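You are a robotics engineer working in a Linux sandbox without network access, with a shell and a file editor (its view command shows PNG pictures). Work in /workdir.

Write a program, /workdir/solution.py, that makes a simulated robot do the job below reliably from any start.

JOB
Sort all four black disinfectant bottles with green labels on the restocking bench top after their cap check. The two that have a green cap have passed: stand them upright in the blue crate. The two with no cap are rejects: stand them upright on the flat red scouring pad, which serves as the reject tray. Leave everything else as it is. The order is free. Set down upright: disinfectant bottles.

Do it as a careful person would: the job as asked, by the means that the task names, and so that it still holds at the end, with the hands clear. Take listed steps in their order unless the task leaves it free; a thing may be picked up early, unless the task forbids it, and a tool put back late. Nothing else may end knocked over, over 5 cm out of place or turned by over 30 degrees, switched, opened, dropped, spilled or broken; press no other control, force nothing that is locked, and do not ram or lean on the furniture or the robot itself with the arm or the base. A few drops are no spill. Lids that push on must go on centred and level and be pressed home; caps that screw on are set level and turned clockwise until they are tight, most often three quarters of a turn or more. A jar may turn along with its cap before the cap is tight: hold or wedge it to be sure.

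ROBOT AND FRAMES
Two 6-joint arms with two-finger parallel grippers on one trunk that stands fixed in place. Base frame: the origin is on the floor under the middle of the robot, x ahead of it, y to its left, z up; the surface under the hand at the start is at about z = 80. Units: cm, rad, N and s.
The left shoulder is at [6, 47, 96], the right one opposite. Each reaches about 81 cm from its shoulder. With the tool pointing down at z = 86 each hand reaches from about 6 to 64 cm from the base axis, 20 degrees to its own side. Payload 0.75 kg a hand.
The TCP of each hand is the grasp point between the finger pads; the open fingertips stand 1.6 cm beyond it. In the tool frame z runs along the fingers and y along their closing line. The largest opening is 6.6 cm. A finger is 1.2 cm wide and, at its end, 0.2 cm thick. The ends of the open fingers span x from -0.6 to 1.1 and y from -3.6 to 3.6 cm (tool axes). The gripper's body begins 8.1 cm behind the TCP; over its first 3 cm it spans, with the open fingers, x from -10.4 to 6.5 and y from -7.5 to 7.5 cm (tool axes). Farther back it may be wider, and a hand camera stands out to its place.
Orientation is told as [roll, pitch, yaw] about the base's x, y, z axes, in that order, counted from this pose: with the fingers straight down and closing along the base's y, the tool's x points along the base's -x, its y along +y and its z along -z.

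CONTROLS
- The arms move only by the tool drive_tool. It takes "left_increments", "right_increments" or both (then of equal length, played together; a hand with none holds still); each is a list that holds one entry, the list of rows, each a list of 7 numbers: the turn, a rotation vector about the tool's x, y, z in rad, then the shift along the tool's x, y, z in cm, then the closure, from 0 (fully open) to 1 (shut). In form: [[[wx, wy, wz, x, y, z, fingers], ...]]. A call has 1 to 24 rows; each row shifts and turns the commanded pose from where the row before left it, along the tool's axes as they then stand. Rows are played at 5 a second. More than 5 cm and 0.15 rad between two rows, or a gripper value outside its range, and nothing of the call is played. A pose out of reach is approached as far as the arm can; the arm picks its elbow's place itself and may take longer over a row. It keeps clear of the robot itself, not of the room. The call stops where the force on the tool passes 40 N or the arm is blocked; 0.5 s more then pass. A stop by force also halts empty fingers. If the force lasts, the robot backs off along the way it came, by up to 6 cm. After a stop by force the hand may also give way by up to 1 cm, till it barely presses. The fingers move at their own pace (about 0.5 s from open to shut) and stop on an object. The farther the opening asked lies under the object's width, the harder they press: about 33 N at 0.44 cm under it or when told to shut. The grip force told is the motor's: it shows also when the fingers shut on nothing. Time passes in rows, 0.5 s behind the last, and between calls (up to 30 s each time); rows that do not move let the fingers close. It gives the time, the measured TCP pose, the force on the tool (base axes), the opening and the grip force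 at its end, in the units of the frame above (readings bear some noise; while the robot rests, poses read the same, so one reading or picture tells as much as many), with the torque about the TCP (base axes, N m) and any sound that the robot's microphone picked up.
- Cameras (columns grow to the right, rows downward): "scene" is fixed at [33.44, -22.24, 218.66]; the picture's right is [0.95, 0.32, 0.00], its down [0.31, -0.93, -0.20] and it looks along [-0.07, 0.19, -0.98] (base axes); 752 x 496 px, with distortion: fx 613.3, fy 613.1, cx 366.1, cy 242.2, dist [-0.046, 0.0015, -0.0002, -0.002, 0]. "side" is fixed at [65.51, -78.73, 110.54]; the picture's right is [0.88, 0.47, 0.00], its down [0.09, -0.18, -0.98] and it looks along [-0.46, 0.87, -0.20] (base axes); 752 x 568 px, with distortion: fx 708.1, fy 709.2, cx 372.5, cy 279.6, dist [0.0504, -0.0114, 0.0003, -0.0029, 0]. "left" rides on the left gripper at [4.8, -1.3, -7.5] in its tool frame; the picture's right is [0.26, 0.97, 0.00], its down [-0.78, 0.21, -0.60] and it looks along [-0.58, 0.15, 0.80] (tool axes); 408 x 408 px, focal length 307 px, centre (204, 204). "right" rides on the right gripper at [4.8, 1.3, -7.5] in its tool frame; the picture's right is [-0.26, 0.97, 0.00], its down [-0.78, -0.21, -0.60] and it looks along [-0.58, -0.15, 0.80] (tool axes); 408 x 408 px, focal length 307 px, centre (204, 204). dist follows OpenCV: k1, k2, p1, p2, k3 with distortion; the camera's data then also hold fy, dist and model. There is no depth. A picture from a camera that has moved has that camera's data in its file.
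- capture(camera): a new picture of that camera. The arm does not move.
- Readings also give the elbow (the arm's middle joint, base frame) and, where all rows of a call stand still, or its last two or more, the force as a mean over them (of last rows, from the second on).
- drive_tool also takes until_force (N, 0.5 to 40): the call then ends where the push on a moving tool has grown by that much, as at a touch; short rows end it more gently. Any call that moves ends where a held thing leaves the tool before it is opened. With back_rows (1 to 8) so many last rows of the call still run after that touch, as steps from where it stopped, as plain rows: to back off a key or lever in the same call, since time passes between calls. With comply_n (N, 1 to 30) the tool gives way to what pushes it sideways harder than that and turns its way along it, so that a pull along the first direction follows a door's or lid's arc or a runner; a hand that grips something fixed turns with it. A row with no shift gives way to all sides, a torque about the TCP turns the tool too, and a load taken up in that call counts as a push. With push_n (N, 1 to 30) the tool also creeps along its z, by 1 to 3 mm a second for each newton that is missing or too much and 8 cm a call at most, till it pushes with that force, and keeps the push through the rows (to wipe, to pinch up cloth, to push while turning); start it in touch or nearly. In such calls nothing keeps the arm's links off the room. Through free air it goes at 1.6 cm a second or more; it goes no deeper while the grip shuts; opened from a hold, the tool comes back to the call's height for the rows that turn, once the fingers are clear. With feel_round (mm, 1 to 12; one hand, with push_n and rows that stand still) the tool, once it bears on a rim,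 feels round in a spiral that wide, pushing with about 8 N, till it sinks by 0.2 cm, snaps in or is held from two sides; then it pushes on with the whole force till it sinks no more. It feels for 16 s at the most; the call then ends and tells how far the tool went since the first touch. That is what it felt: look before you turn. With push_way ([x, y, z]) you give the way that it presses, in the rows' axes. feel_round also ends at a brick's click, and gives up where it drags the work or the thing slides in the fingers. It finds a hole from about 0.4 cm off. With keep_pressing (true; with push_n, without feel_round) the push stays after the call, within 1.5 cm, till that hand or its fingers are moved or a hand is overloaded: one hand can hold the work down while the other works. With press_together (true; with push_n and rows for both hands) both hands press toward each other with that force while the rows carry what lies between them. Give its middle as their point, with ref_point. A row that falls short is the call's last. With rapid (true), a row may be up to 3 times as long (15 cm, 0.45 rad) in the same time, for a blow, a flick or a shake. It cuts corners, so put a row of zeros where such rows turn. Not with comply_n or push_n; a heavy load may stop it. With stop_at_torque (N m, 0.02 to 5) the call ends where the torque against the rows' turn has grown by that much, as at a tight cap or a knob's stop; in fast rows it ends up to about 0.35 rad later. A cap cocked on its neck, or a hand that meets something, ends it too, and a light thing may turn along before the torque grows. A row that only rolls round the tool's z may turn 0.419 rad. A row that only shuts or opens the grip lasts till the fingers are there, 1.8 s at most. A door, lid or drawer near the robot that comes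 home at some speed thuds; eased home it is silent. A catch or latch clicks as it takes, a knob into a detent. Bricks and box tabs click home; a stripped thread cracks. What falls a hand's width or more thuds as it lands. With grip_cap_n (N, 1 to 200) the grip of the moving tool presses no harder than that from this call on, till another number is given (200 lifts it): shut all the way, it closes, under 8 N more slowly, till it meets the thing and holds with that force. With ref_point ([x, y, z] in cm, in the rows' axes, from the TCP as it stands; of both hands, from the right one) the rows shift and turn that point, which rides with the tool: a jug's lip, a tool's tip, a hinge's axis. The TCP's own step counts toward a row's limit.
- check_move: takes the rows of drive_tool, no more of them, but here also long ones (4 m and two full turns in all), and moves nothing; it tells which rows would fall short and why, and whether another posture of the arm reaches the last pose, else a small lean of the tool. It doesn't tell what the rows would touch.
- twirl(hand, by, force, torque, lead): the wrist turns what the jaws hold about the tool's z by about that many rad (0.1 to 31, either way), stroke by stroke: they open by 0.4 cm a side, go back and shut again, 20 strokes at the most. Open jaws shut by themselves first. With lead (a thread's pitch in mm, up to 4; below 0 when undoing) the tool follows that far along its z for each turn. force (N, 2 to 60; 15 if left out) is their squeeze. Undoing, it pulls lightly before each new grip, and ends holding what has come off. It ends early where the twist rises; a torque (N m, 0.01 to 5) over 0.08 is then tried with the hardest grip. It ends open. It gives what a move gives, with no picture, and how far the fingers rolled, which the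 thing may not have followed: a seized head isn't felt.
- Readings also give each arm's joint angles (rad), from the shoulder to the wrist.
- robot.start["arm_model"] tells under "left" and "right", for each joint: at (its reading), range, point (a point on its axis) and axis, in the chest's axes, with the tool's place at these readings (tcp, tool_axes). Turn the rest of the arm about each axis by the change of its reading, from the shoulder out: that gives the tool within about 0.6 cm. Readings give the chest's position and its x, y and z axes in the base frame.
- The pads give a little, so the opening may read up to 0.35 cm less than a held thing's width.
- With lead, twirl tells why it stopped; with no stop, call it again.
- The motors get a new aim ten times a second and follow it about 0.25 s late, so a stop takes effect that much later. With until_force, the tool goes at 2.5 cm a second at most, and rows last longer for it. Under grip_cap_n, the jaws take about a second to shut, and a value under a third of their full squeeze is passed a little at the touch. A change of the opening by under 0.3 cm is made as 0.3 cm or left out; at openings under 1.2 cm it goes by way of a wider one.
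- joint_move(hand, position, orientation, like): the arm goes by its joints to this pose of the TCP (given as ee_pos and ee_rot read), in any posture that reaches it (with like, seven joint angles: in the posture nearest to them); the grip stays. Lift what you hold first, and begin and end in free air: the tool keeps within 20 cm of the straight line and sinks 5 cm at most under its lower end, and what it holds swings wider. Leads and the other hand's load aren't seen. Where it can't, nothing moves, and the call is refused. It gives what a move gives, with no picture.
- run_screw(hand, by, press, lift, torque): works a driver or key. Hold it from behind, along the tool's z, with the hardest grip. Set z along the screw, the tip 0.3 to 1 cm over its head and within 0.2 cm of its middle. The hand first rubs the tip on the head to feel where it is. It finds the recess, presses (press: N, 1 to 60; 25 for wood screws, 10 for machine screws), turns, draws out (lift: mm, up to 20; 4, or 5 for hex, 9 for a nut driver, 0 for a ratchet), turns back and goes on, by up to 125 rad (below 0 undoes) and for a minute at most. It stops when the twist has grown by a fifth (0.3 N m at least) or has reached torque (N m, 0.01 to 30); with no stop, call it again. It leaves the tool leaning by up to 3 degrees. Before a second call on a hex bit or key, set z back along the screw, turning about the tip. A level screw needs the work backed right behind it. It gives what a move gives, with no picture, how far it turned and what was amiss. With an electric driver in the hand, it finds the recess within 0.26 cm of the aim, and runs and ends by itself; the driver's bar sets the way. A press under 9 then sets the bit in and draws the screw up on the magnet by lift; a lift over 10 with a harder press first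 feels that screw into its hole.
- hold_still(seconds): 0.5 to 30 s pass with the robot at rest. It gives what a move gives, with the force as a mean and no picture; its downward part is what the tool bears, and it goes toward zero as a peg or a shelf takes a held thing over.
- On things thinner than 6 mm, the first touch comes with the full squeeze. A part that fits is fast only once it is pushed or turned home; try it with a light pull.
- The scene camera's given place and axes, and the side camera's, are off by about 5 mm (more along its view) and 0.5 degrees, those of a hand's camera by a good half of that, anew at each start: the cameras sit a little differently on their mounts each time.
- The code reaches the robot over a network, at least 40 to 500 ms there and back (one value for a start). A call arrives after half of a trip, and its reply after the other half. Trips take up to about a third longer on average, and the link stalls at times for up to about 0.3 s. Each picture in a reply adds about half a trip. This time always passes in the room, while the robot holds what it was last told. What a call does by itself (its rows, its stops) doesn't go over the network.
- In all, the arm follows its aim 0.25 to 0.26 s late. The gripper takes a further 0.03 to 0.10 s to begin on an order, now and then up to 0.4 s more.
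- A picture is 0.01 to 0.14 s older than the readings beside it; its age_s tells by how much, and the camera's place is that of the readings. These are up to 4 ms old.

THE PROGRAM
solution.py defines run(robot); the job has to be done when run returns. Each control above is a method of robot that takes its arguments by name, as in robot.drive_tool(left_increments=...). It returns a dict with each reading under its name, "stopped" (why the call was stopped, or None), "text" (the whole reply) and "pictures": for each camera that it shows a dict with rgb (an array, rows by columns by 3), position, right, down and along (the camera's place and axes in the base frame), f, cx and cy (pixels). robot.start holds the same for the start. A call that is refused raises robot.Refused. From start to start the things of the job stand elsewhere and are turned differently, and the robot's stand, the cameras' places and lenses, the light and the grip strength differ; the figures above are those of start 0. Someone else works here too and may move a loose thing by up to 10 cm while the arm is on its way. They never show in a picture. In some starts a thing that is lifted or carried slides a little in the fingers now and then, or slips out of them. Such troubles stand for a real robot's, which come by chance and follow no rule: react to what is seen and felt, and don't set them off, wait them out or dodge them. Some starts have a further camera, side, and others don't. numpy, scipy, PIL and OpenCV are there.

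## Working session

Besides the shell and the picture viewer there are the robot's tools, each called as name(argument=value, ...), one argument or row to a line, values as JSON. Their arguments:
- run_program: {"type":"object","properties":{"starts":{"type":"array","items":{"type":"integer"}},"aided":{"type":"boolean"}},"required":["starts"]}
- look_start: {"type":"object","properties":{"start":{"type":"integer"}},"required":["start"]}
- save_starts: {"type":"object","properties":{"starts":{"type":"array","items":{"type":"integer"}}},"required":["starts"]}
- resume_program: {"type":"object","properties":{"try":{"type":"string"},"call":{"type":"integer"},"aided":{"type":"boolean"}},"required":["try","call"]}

Start 0 reads:
time: 0.0
left_ee_pos: [36.11, 21.08, 101.13]
left_ee_rot: [0.007, 0.009, -0.002]
left_force: [0.2, -0.4, 0.1]
left_ft_torque: [0.02, 0.01, -0.02]
left_width: 6.61
left_gripper_force: 0.1
left_joint angles: [0.71, 0.145, 0.0, 1.552, 0.002, 1.459, 0.709]
left_elbow: [13.69, 40.31, 124.79]
right_ee_pos: [33.98, -9.91, 101.0]
right_ee_rot: [-0.01, 0.005, 0.0]
right_force: [0.5, 0.0, 0.4]
right_ft_torque: [0.02, 0.0, 0.01]
right_width: 6.61
right_gripper_force: 0.0
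right_joint angles: [0.925, 0.382, 0.0, 1.211, 0.0, 1.562, 0.923]
right_elbow: [16.02, -33.72, 121.61]
chest position: [-0.02, 0.01, 95.98]
chest axes: [[1.0, -0.0002, 0.0], [0.0002, 1.0, 0.0], [0.0, 0.0, 1.0]]
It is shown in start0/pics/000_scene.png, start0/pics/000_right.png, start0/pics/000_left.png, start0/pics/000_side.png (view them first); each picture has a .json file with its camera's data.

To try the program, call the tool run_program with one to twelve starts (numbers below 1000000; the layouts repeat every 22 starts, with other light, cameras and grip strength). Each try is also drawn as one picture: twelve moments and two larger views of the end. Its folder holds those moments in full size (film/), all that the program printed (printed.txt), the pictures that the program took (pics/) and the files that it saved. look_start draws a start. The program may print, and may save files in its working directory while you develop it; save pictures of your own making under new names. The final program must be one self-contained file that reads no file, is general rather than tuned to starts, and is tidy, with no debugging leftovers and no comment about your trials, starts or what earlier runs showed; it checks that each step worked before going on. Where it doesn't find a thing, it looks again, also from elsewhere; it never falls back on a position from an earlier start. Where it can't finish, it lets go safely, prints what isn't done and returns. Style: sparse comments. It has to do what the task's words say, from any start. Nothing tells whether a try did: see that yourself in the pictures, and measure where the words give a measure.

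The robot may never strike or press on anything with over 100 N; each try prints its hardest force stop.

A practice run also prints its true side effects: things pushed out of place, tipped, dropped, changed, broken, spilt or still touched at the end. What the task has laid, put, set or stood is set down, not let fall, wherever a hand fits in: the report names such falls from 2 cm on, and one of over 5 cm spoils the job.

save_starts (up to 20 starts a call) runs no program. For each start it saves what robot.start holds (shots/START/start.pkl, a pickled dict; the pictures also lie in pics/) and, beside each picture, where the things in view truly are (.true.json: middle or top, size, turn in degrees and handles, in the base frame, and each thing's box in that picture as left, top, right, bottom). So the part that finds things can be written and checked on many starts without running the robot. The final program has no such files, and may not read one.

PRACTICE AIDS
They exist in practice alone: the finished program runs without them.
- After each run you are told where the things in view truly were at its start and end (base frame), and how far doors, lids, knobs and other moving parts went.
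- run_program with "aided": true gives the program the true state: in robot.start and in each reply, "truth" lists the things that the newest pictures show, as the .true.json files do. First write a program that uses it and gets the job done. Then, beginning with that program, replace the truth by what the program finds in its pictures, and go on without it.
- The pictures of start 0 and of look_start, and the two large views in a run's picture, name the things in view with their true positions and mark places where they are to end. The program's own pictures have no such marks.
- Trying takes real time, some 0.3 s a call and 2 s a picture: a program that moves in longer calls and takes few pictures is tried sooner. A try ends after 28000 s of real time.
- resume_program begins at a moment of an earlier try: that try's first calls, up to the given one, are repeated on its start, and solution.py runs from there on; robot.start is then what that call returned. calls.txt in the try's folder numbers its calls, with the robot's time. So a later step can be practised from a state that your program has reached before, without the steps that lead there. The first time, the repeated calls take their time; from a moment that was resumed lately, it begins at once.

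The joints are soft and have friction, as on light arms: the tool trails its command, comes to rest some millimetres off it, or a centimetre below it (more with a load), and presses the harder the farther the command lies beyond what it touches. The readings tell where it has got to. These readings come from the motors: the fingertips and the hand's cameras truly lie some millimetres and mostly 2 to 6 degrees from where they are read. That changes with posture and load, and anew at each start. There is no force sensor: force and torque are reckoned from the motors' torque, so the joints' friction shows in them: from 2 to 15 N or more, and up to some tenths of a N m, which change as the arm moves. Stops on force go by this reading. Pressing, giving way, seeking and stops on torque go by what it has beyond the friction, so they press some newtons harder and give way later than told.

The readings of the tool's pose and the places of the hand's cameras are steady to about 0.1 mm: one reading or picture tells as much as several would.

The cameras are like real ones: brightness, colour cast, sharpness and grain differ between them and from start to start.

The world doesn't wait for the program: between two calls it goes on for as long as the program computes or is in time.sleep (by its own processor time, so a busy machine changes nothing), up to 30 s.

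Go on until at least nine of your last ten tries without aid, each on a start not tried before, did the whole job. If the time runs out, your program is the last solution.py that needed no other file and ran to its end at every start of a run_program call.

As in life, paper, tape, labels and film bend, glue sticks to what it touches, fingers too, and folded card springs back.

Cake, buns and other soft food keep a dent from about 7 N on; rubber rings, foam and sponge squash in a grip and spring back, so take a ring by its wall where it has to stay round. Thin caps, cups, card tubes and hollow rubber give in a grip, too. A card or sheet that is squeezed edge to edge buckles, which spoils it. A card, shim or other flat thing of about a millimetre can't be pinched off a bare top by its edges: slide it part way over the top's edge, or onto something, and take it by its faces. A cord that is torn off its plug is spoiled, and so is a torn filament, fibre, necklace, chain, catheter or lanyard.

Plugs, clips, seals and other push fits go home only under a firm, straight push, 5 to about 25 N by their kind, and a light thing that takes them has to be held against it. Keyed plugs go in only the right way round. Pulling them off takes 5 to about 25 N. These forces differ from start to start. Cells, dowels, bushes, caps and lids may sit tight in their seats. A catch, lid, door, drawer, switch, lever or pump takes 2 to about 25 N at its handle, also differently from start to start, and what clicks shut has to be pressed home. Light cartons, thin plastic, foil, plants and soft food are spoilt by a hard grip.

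```bash
cd /workdir; ls -laR . | head -50; cat start0/pics/*.json; nproc; python3 -c "import cv2, scipy, numpy; print(cv2.__version__, scipy.__version__, numpy.__version__)"; pip list 2>/dev/null | head -50
```

```text
.:
total 16
drwxr-xr-x  4 agent agent 4096 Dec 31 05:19 .
drwxr-xr-x 22 root  root  4096 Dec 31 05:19 ..
drwxr-xr-x  2 agent agent 4096 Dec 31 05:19 pics
drwxr-xr-x  3 agent agent 4096 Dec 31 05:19 start0

./pics:
total 8
drwxr-xr-x 2 agent agent 4096 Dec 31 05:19 .
drwxr-xr-x 4 agent agent 4096 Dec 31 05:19 ..

./start0:
total 12
drwxr-xr-x 3 agent agent 4096 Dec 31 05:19 .
drwxr-xr-x 4 agent agent 4096 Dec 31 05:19 ..
drwxr-xr-x 2 agent agent 4096 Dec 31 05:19 pics

./start0/pics:
total 1332
drwxr-xr-x 2 agent agent   4096 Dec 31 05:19 .
drwxr-xr-x 3 agent agent   4096 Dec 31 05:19 ..
-rw-r--r-- 1 agent agent    194 Jan  1  1970 000_left.json
-rw-r--r-- 1 agent agent 223654 Jan  1  1970 000_left.png
-rw-r--r-- 1 agent agent    198 Jan  1  1970 000_right.json
-rw-r--r-- 1 agent agent 231954 Jan  1  1970 000_right.png
-rw-r--r-- 1 agent agent    274 Jan  1  1970 000_scene.json
-rw-r--r-- 1 agent agent 410582 Jan  1  1970 000_scene.png
-rw-r--r-- 1 agent agent    275 Jan  1  1970 000_side.json
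-rw-r--r-- 1 agent agent 464674 Jan  1  1970 000_side.png
{"position": [31.32, 19.76, 108.63], "right": [-0.254, 0.9672, 0.0105], "down": [0.7819, 0.199, 0.5908], "along": [0.5693, 0.1583, -0.8068], "f": 307.2, "cx": 204.0, "cy": 204.0, "age_s": 0.051}{"position": [29.25, -8.57, 108.58], "right": [0.2568, 0.9664, -0.0101], "down": [0.7794, -0.2009, 0.5935], "along": [0.5715, -0.1604, -0.8048], "f": 307.2, "cx": 204.0, "cy": 204.0, "age_s": 0.043}{"position": [33.44, -22.24, 218.66], "right": [0.9472, 0.3206, 0.0], "down": [0.3138, -0.9272, -0.2045], "along": [-0.0656, 0.1937, -0.9789], "f": 613.3, "cx": 366.1, "cy": 242.2, "fy": 613.1, "dist": [-0.046, 0.0015, -0.0002, -0.002, 0], "model": "radial", "age_s": 0.021}{"position": [65.51, -78.73, 110.54], "right": [0.8846, 0.4664, 0.0], "down": [0.0948, -0.1798, -0.9791], "along": [-0.4566, 0.8661, -0.2033], "f": 708.1, "cx": 372.5, "cy": 279.6, "fy": 709.2, "dist": [0.0504, -0.0114, 0.0003, -0.0029, 0], "model": "radial", "age_s": 0.045}2
4.12.0 1.16.1 2.3.5
```

View /workdir/start0/pics/000_scene.png

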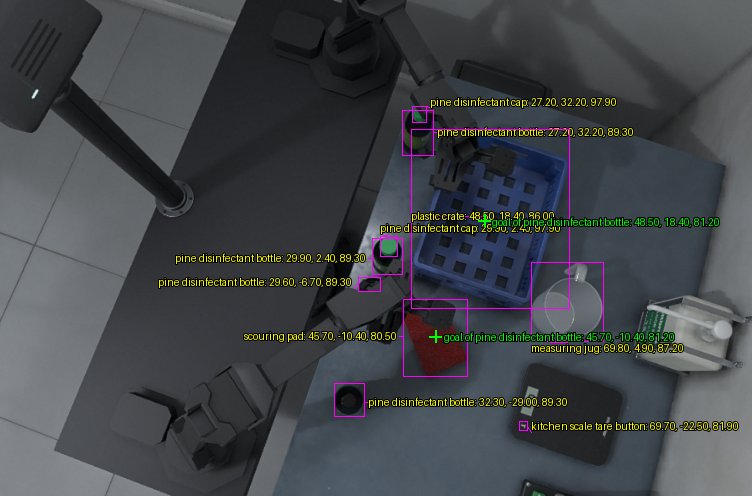

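View /workdir/start0/pics/000_side.png

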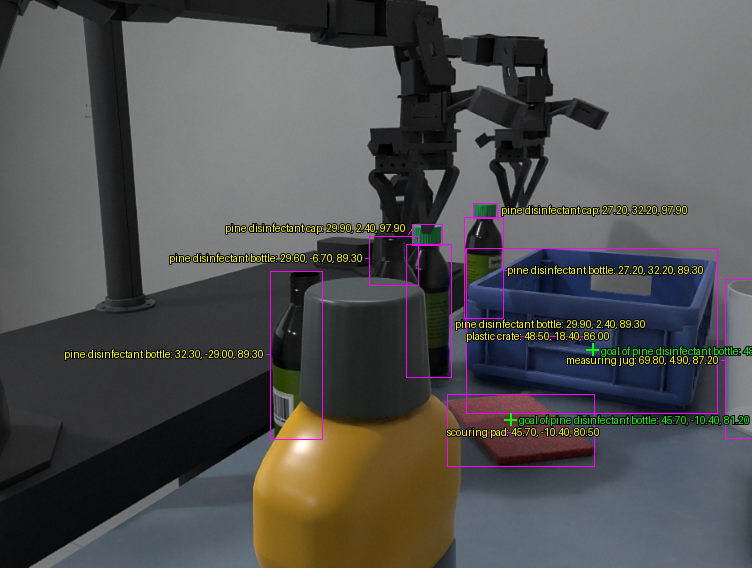

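View /workdir/start0/pics/000_left.png

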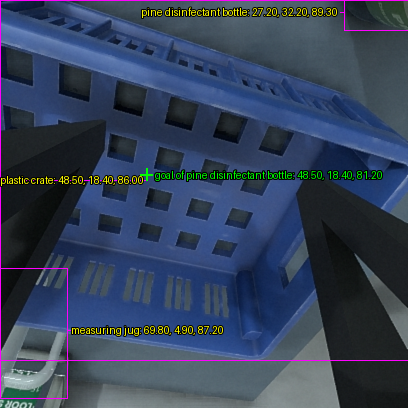

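View /workdir/start0/pics/000_right.png

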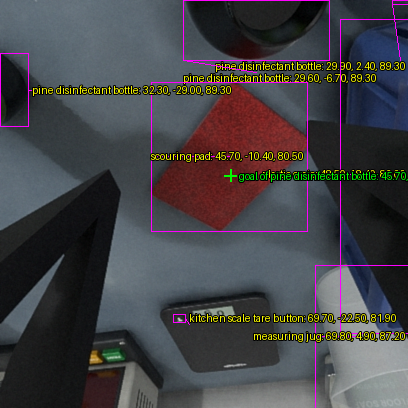

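save_starts(
  starts=[0,1,2,3,4,5,6,7,8,9,10,11,12,13,14,15,16,17,18,19],
)

```text
shots/0: start.pkl, pics/000_scene.true.json, pics/000_right.true.json, pics/000_left.true.json, pics/000_side.true.json
shots/1: start.pkl, pics/000_scene.true.json, pics/000_right.true.json, pics/000_left.true.json, pics/000_side.true.json
shots/2: start.pkl, pics/000_scene.true.json, pics/000_right.true.json, pics/000_left.true.json, pics/000_side.true.json
shots/3: start.pkl, pics/000_scene.true.json, pics/000_right.true.json, pics/000_left.true.json, pics/000_side.true.json
shots/4: start.pkl, pics/000_scene.true.json, pics/000_right.true.json, pics/000_left.true.json, pics/000_side.true.json
shots/5: start.pkl, pics/000_scene.true.json, pics/000_right.true.json, pics/000_left.true.json, pics/000_side.true.json
shots/6: start.pkl, pics/000_scene.true.json, pics/000_right.true.json, pics/000_left.true.json, pics/000_side.true.json
shots/7: start.pkl, pics/000_scene.true.json, pics/000_right.true.json, pics/000_left.true.json, pics/000_side.true.json
shots/8: start.pkl, pics/000_scene.true.json, pics/000_right.true.json, pics/000_left.true.json, pics/000_side.true.json
shots/9: start.pkl, pics/000_scene.true.json, pics/000_right.true.json, pics/000_left.true.json, pics/000_side.true.json
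shots/10: start.pkl, pics/000_scene.true.json, pics/000_right.true.json, pics/000_left.true.json, pics/000_side.true.json
shots/11: start.pkl, pics/000_scene.true.json, pics/000_right.true.json, pics/000_left.true.json, pics/000_side.true.json
shots/12: start.pkl, pics/000_scene.true.json, pics/000_right.true.json, pics/000_left.true.json, pics/000_side.true.json
shots/13: start.pkl, pics/000_scene.true.json, pics/000_right.true.json, pics/000_left.true.json, pics/000_side.true.json
shots/14: start.pkl, pics/000_scene.true.json, pics/000_right.true.json, pics/000_left.true.json, pics/000_side.true.json
shots/15: start.pkl, pics/000_scene.true.json, pics/000_right.true.json, pics/000_left.true.json, pics/000_side.true.json
shots/16: start.pkl, pics/000_scene.true.json, pics/000_right.true.json, pics/000_left.true.json, pics/000_side.true.json
shots/17: start.pkl, pics/000_scene.true.json, pics/000_right.true.json, pics/000_left.true.json, pics/000_side.true.json
shots/18: start.pkl, pics/000_scene.true.json, pics/000_right.true.json, pics/000_left.true.json, pics/000_side.true.json
shots/19: start.pkl, pics/000_scene.true.json, pics/000_right.true.json, pics/000_left.true.json, pics/000_side.true.json
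```

```bash
cd /workdir; ls -R shots/0 shots/1; cat shots/0/pics/*scene.true.json; python3 -c "
import pickle
d=pickle.load(open('shots/0/start.pkl','rb'))
for k,v in d.items():
    if k!='pictures': print(k,':',v)
for k,v in d['pictures'].items(): print(k,{a:(b if a!='rgb' else b.shape) for a,b in v.items()})
"
```

```text
shots/0:
pics
start.pkl

shots/0/pics:
000_left.json
000_left.png
000_left.true.json
000_right.json
000_right.png
000_right.true.json
000_scene.json
000_scene.png
000_scene.true.json
000_side.json
000_side.png
000_side.true.json

shots/1:
pics
start.pkl

shots/1/pics:
000_left.json
000_left.png
000_left.true.json
000_right.json
000_right.png
000_right.true.json
000_scene.json
000_scene.png
000_scene.true.json
000_side.json
000_side.png
000_side.true.json
{"time_s": 0.0, "things": [{"name": "pine disinfectant bottle", "centre": [27.2, 32.2, 89.3], "size": [6.2, 6.2, 18.6], "yaw": 85.0, "tilt": 0, "foot_top_z": [80.0, 98.6], "box": [402, 110, 433, 155]}, {"name": "crate", "top": [48.5, 18.4, 81.2], "size": [30.2, 22.2], "yaw": 90.0}, {"name": "pine disinfectant bottle", "centre": [29.9, 2.4, 89.3], "size": [6.2, 6.2, 18.6], "yaw": -165.0, "tilt": 0, "foot_top_z": [80.0, 98.6], "box": [372, 238, 402, 274]}, {"name": "pine disinfectant bottle", "centre": [29.6, -6.7, 89.3], "size": [6.2, 6.2, 18.6], "yaw": -13.0, "tilt": 0, "foot_top_z": [80.0, 98.6], "box": [358, 277, 380, 291]}, {"name": "scouring pad", "centre": [45.7, -10.4, 80.5], "size": [15.0, 10.0, 0.9], "yaw": -49.0, "tilt": 0, "foot_top_z": [80.0, 80.9], "box": [403, 299, 467, 376]}, {"name": "pine disinfectant bottle", "centre": [32.3, -29.0, 89.3], "size": [6.2, 6.2, 18.6], "yaw": -145.0, "tilt": 0, "foot_top_z": [80.0, 98.6], "box": [334, 383, 364, 416]}, {"name": "pine disinfectant cap", "centre":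 [29.9, 2.4, 97.9], "size": [3.6, 3.6, 2.2], "yaw": -165.0, "tilt": 0, "foot_top_z": [96.8, 99.0], "box": [380, 236, 397, 256]}, {"name": "pine disinfectant cap", "centre": [27.2, 32.2, 97.9], "size": [3.6, 3.6, 2.2], "yaw": 85.0, "tilt": 0, "foot_top_z": [96.8, 99.0], "box": [412, 106, 426, 122]}, {"name": "plastic crate", "centre": [48.5, 18.4, 86.0], "size": [34.0, 26.0, 12.0], "yaw": 90.0, "tilt": 0, "foot_top_z": [80.0, 92.0], "handles": [[48.4, 1.9, 90.5], [48.6, 34.9, 90.5]], "box": [411, 129, 569, 308]}, {"name": "measuring jug", "centre": [69.8, 4.9, 87.2], "size": [17.3, 12.0, 14.5], "yaw": 90.0, "tilt": 0, "foot_top_z": [80.0, 94.5], "handles": [[69.8, 13.0, 88.0]], "box": [531, 262, 603, 341]}, {"name": "kitchen scale tare button", "centre": [69.7, -22.5, 81.9], "handles": [[69.7, -22.5, 82.1]], "moves": "slides", "axis": [0.0, 0.0, -1.0], "now": -0.0, "shut_open": [0.0, 0.2], "box": [519, 421, 527, 430]}]}stopped : None
text : time: 0.0
left_ee_pos: [36.11, 21.08, 101.13]
left_ee_rot: [0.007, 0.009, -0.002]
left_force: [0.2, -0.4, 0.1]
left_ft_torque: [0.02, 0.01, -0.02]
left_width: 6.61
left_gripper_force: 0.1
left_joint angles: [0.71, 0.145, 0.0, 1.552, 0.002, 1.459, 0.709]
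left_elbow: [13.69, 40.31, 124.79]
right_ee_pos: [33.98, -9.91, 101.0]
right_ee_rot: [-0.01, 0.005, 0.0]
right_force: [0.5, 0.0, 0.4]
right_ft_torque: [0.02, 0.0, 0.01]
right_width: 6.61
right_gripper_force: 0.0
right_joint angles: [0.925, 0.382, 0.0, 1.211, 0.0, 1.562, 0.923]
right_elbow: [16.02, -33.72, 121.61]
chest position: [-0.02, 0.01, 95.98]
chest axes: [[1.0, -0.0002, 0.0], [0.0002, 1.0, 0.0], [0.0, 0.0, 1.0]]
time : 0.0
left_ee_pos : [36.11, 21.08, 101.13]
left_ee_rot : [0.007, 0.009, -0.002]
left_force : [0.2, -0.4, 0.1]
left_ft_torque : [0.02, 0.01, -0.02]
left_width : 6.61
left_gripper_force : 0.1
left_joint angles : [0.71, 0.145, 0.0, 1.552, 0.002, 1.459, 0.709]
left_elbow : [13.69, 40.31, 124.79]
right_ee_pos : [33.98, -9.91, 101.0]
right_ee_rot : [-0.01, 0.005, 0.0]
right_force : [0.5, 0.0, 0.4]
right_ft_torque : [0.02, 0.0, 0.01]
right_width : 6.61
right_gripper_force : 0.0
right_joint angles : [0.925, 0.382, 0.0, 1.211, 0.0, 1.562, 0.923]
right_elbow : [16.02, -33.72, 121.61]
chest position : [-0.02, 0.01, 95.98]
chest axes : [[1.0, -0.0002, 0.0], [0.0002, 1.0, 0.0], [0.0, 0.0, 1.0]]
arm_model : {'left': {'at': [0.71035, 0.14399, 0.0, 1.5516, 0.00105, 1.4584, 0.70808], 'range': [[-3.05433, 3.05433], [-1.81514, 1.22173], [0.0, 0.0], [0.03491, 3.10669], [-3.05433, 3.05433], [-1.8326, 2.19911], [-3.05433, 3.05433]], 'point': [[6.0, 47.0, -4.8], [6.0, 47.0, 0.0], [6.0, 47.0, 0.0], [13.73, 40.35, 28.83], [28.78, 27.41, 26.34], [36.3, 20.94, 25.1], [36.19, 21.02, 14.62]], 'axis': [[0.0, 0.0, -1.0], [0.6521, 0.7581, 0.0], [0.0, 0.0, 0.0], [0.6521, 0.7581, 0.0], [-0.7522, 0.647, 0.1245], [0.652, 0.7582, -0.001], [0.0101, -0.0074, 0.9999]], 'slides': [False, False, False, False, False, False, False], 'tcp': [36.1, 21.09, 5.13], 'tool_axes': [[-1.0, 0.0014, 0.0094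], [0.0015, 1.0, 0.0074], [-0.0093, 0.0074, -0.9999]]}, 'right': {'at': [0.92502, 0.38153, 0.0, 1.21056, -0.0007, 1.5612, 0.92415], 'range': [[-3.05433, 3.05433], [-1.81514, 1.22173], [0.0, 0.0], [0.03491, 3.10669], [-3.05433, 3.05433], [-1.8326, 2.19911], [-3.05433, 3.05433]], 'point': [[6.0, -47.0, -4.81], [6.0, -47.0, 0.0], [6.0, -47.0, 0.0], [16.05, -33.67, 25.63], [28.08, -17.7, 25.2], [34.1, -9.71, 24.99], [34.03, -9.81, 14.52]], 'axis': [[0.0, 0.0, 1.0], [-0.7987, 0.6018, 0.0], [0.0, 0.0, 0.0], [-0.7987, 0.6018, 0.0], [0.6016, 0.7985, -0.0212], [-0.7987, 0.6018, -0.0007], [-0.0064, -0.0097, -0.9999]], 'slides': [False, False, False, False, False, False, False], 'tcp': [33.98, -9.9, 5.02], 'tool_axes': [[-1.0, -0.0001, 0.0056], [-0.0002, 1.0, -0.0097], [-0.0056, -0.0097, -0.9999]]}}
scene {'position': array([ 33.44, -22.24, 218.66]), 'right': array([0.9472, 0.3206, 0.    ]), 'down': array([ 0.3138, -0.9272, -0.2045]), 'along': array([-0.0656,  0.1937, -0.9789]), 'f': 613.3, 'cx': 366.1, 'cy': 242.2, 'fy': 613.1, 'dist': array([-0.046 ,  0.0015, -0.0002, -0.002 ,  0.    ]), 'model': 'radial', 'age_s': 0.021, 'rgb': (496, 752, 3)}
right {'position': array([ 29.25,  -8.57, 108.58]), 'right': array([ 0.2568,  0.9664, -0.0101]), 'down': array([ 0.7794, -0.2009,  0.5935]), 'along': array([ 0.5715, -0.1604, -0.8048]), 'f': 307.2, 'cx': 204.0, 'cy': 204.0, 'age_s': 0.043, 'rgb': (408, 408, 3)}
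left {'position': array([ 31.32,  19.76, 108.63]), 'right': array([-0.254 ,  0.9672,  0.0105]), 'down': array([0.7819, 0.199 , 0.5908]), 'along': array([ 0.5693,  0.1583, -0.8068]), 'f': 307.2, 'cx': 204.0, 'cy': 204.0, 'age_s': 0.051, 'rgb': (408, 408, 3)}
side {'position': array([ 65.51, -78.73, 110.54]), 'right': array([0.8846, 0.4664, 0.    ]), 'down': array([ 0.0948, -0.1798, -0.9791]), 'along': array([-0.4566,  0.8661, -0.2033]), 'f': 708.1, 'cx': 372.5, 'cy': 279.6, 'fy': 709.2, 'dist': array([ 0.0504, -0.0114,  0.0003, -0.0029,  0.    ]), 'model': 'radial', 'age_s': 0.045, 'rgb': (568, 752, 3)}
```

save_starts(
  starts=[20,21,22,23,24,25,26,27,28,29,30,31,32,33,34,35,36,37,38,39],
)

```text
shots/20: start.pkl, pics/000_scene.true.json, pics/000_right.true.json, pics/000_left.true.json, pics/000_side.true.json
shots/21: start.pkl, pics/000_scene.true.json, pics/000_right.true.json, pics/000_left.true.json, pics/000_side.true.json
shots/22: start.pkl, pics/000_scene.true.json, pics/000_right.true.json, pics/000_left.true.json, pics/000_side.true.json
shots/23: start.pkl, pics/000_scene.true.json, pics/000_right.true.json, pics/000_left.true.json, pics/000_side.true.json
shots/24: start.pkl, pics/000_scene.true.json, pics/000_right.true.json, pics/000_left.true.json, pics/000_side.true.json
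shots/25: start.pkl, pics/000_scene.true.json, pics/000_right.true.json, pics/000_left.true.json
shots/26: start.pkl, pics/000_scene.true.json, pics/000_right.true.json, pics/000_left.true.json, pics/000_side.true.json
shots/27: start.pkl, pics/000_scene.true.json, pics/000_right.true.json, pics/000_left.true.json, pics/000_side.true.json
shots/28: start.pkl, pics/000_scene.true.json, pics/000_right.true.json, pics/000_left.true.json, pics/000_side.true.json
shots/29: start.pkl, pics/000_scene.true.json, pics/000_right.true.json, pics/000_left.true.json, pics/000_side.true.json
shots/30: start.pkl, pics/000_scene.true.json, pics/000_right.true.json, pics/000_left.true.json, pics/000_side.true.json
shots/31: start.pkl, pics/000_scene.true.json, pics/000_right.true.json, pics/000_left.true.json, pics/000_side.true.json
shots/32: start.pkl, pics/000_scene.true.json, pics/000_right.true.json, pics/000_left.true.json
shots/33: start.pkl, pics/000_scene.true.json, pics/000_right.true.json, pics/000_left.true.json, pics/000_side.true.json
shots/34: start.pkl, pics/000_scene.true.json, pics/000_right.true.json, pics/000_left.true.json, pics/000_side.true.json
shots/35: start.pkl, pics/000_scene.true.json, pics/000_right.true.json, pics/000_left.true.json, pics/000_side.true.json
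shots/36: start.pkl, pics/000_scene.true.json, pics/000_right.true.json, pics/000_left.true.json, pics/000_side.true.json
shots/37: start.pkl, pics/000_scene.true.json, pics/000_right.true.json, pics/000_left.true.json, pics/000_side.true.json
shots/38: start.pkl, pics/000_scene.true.json, pics/000_right.true.json, pics/000_left.true.json, pics/000_side.true.json
shots/39: start.pkl, pics/000_scene.true.json, pics/000_right.true.json, pics/000_left.true.json, pics/000_side.true.json
```

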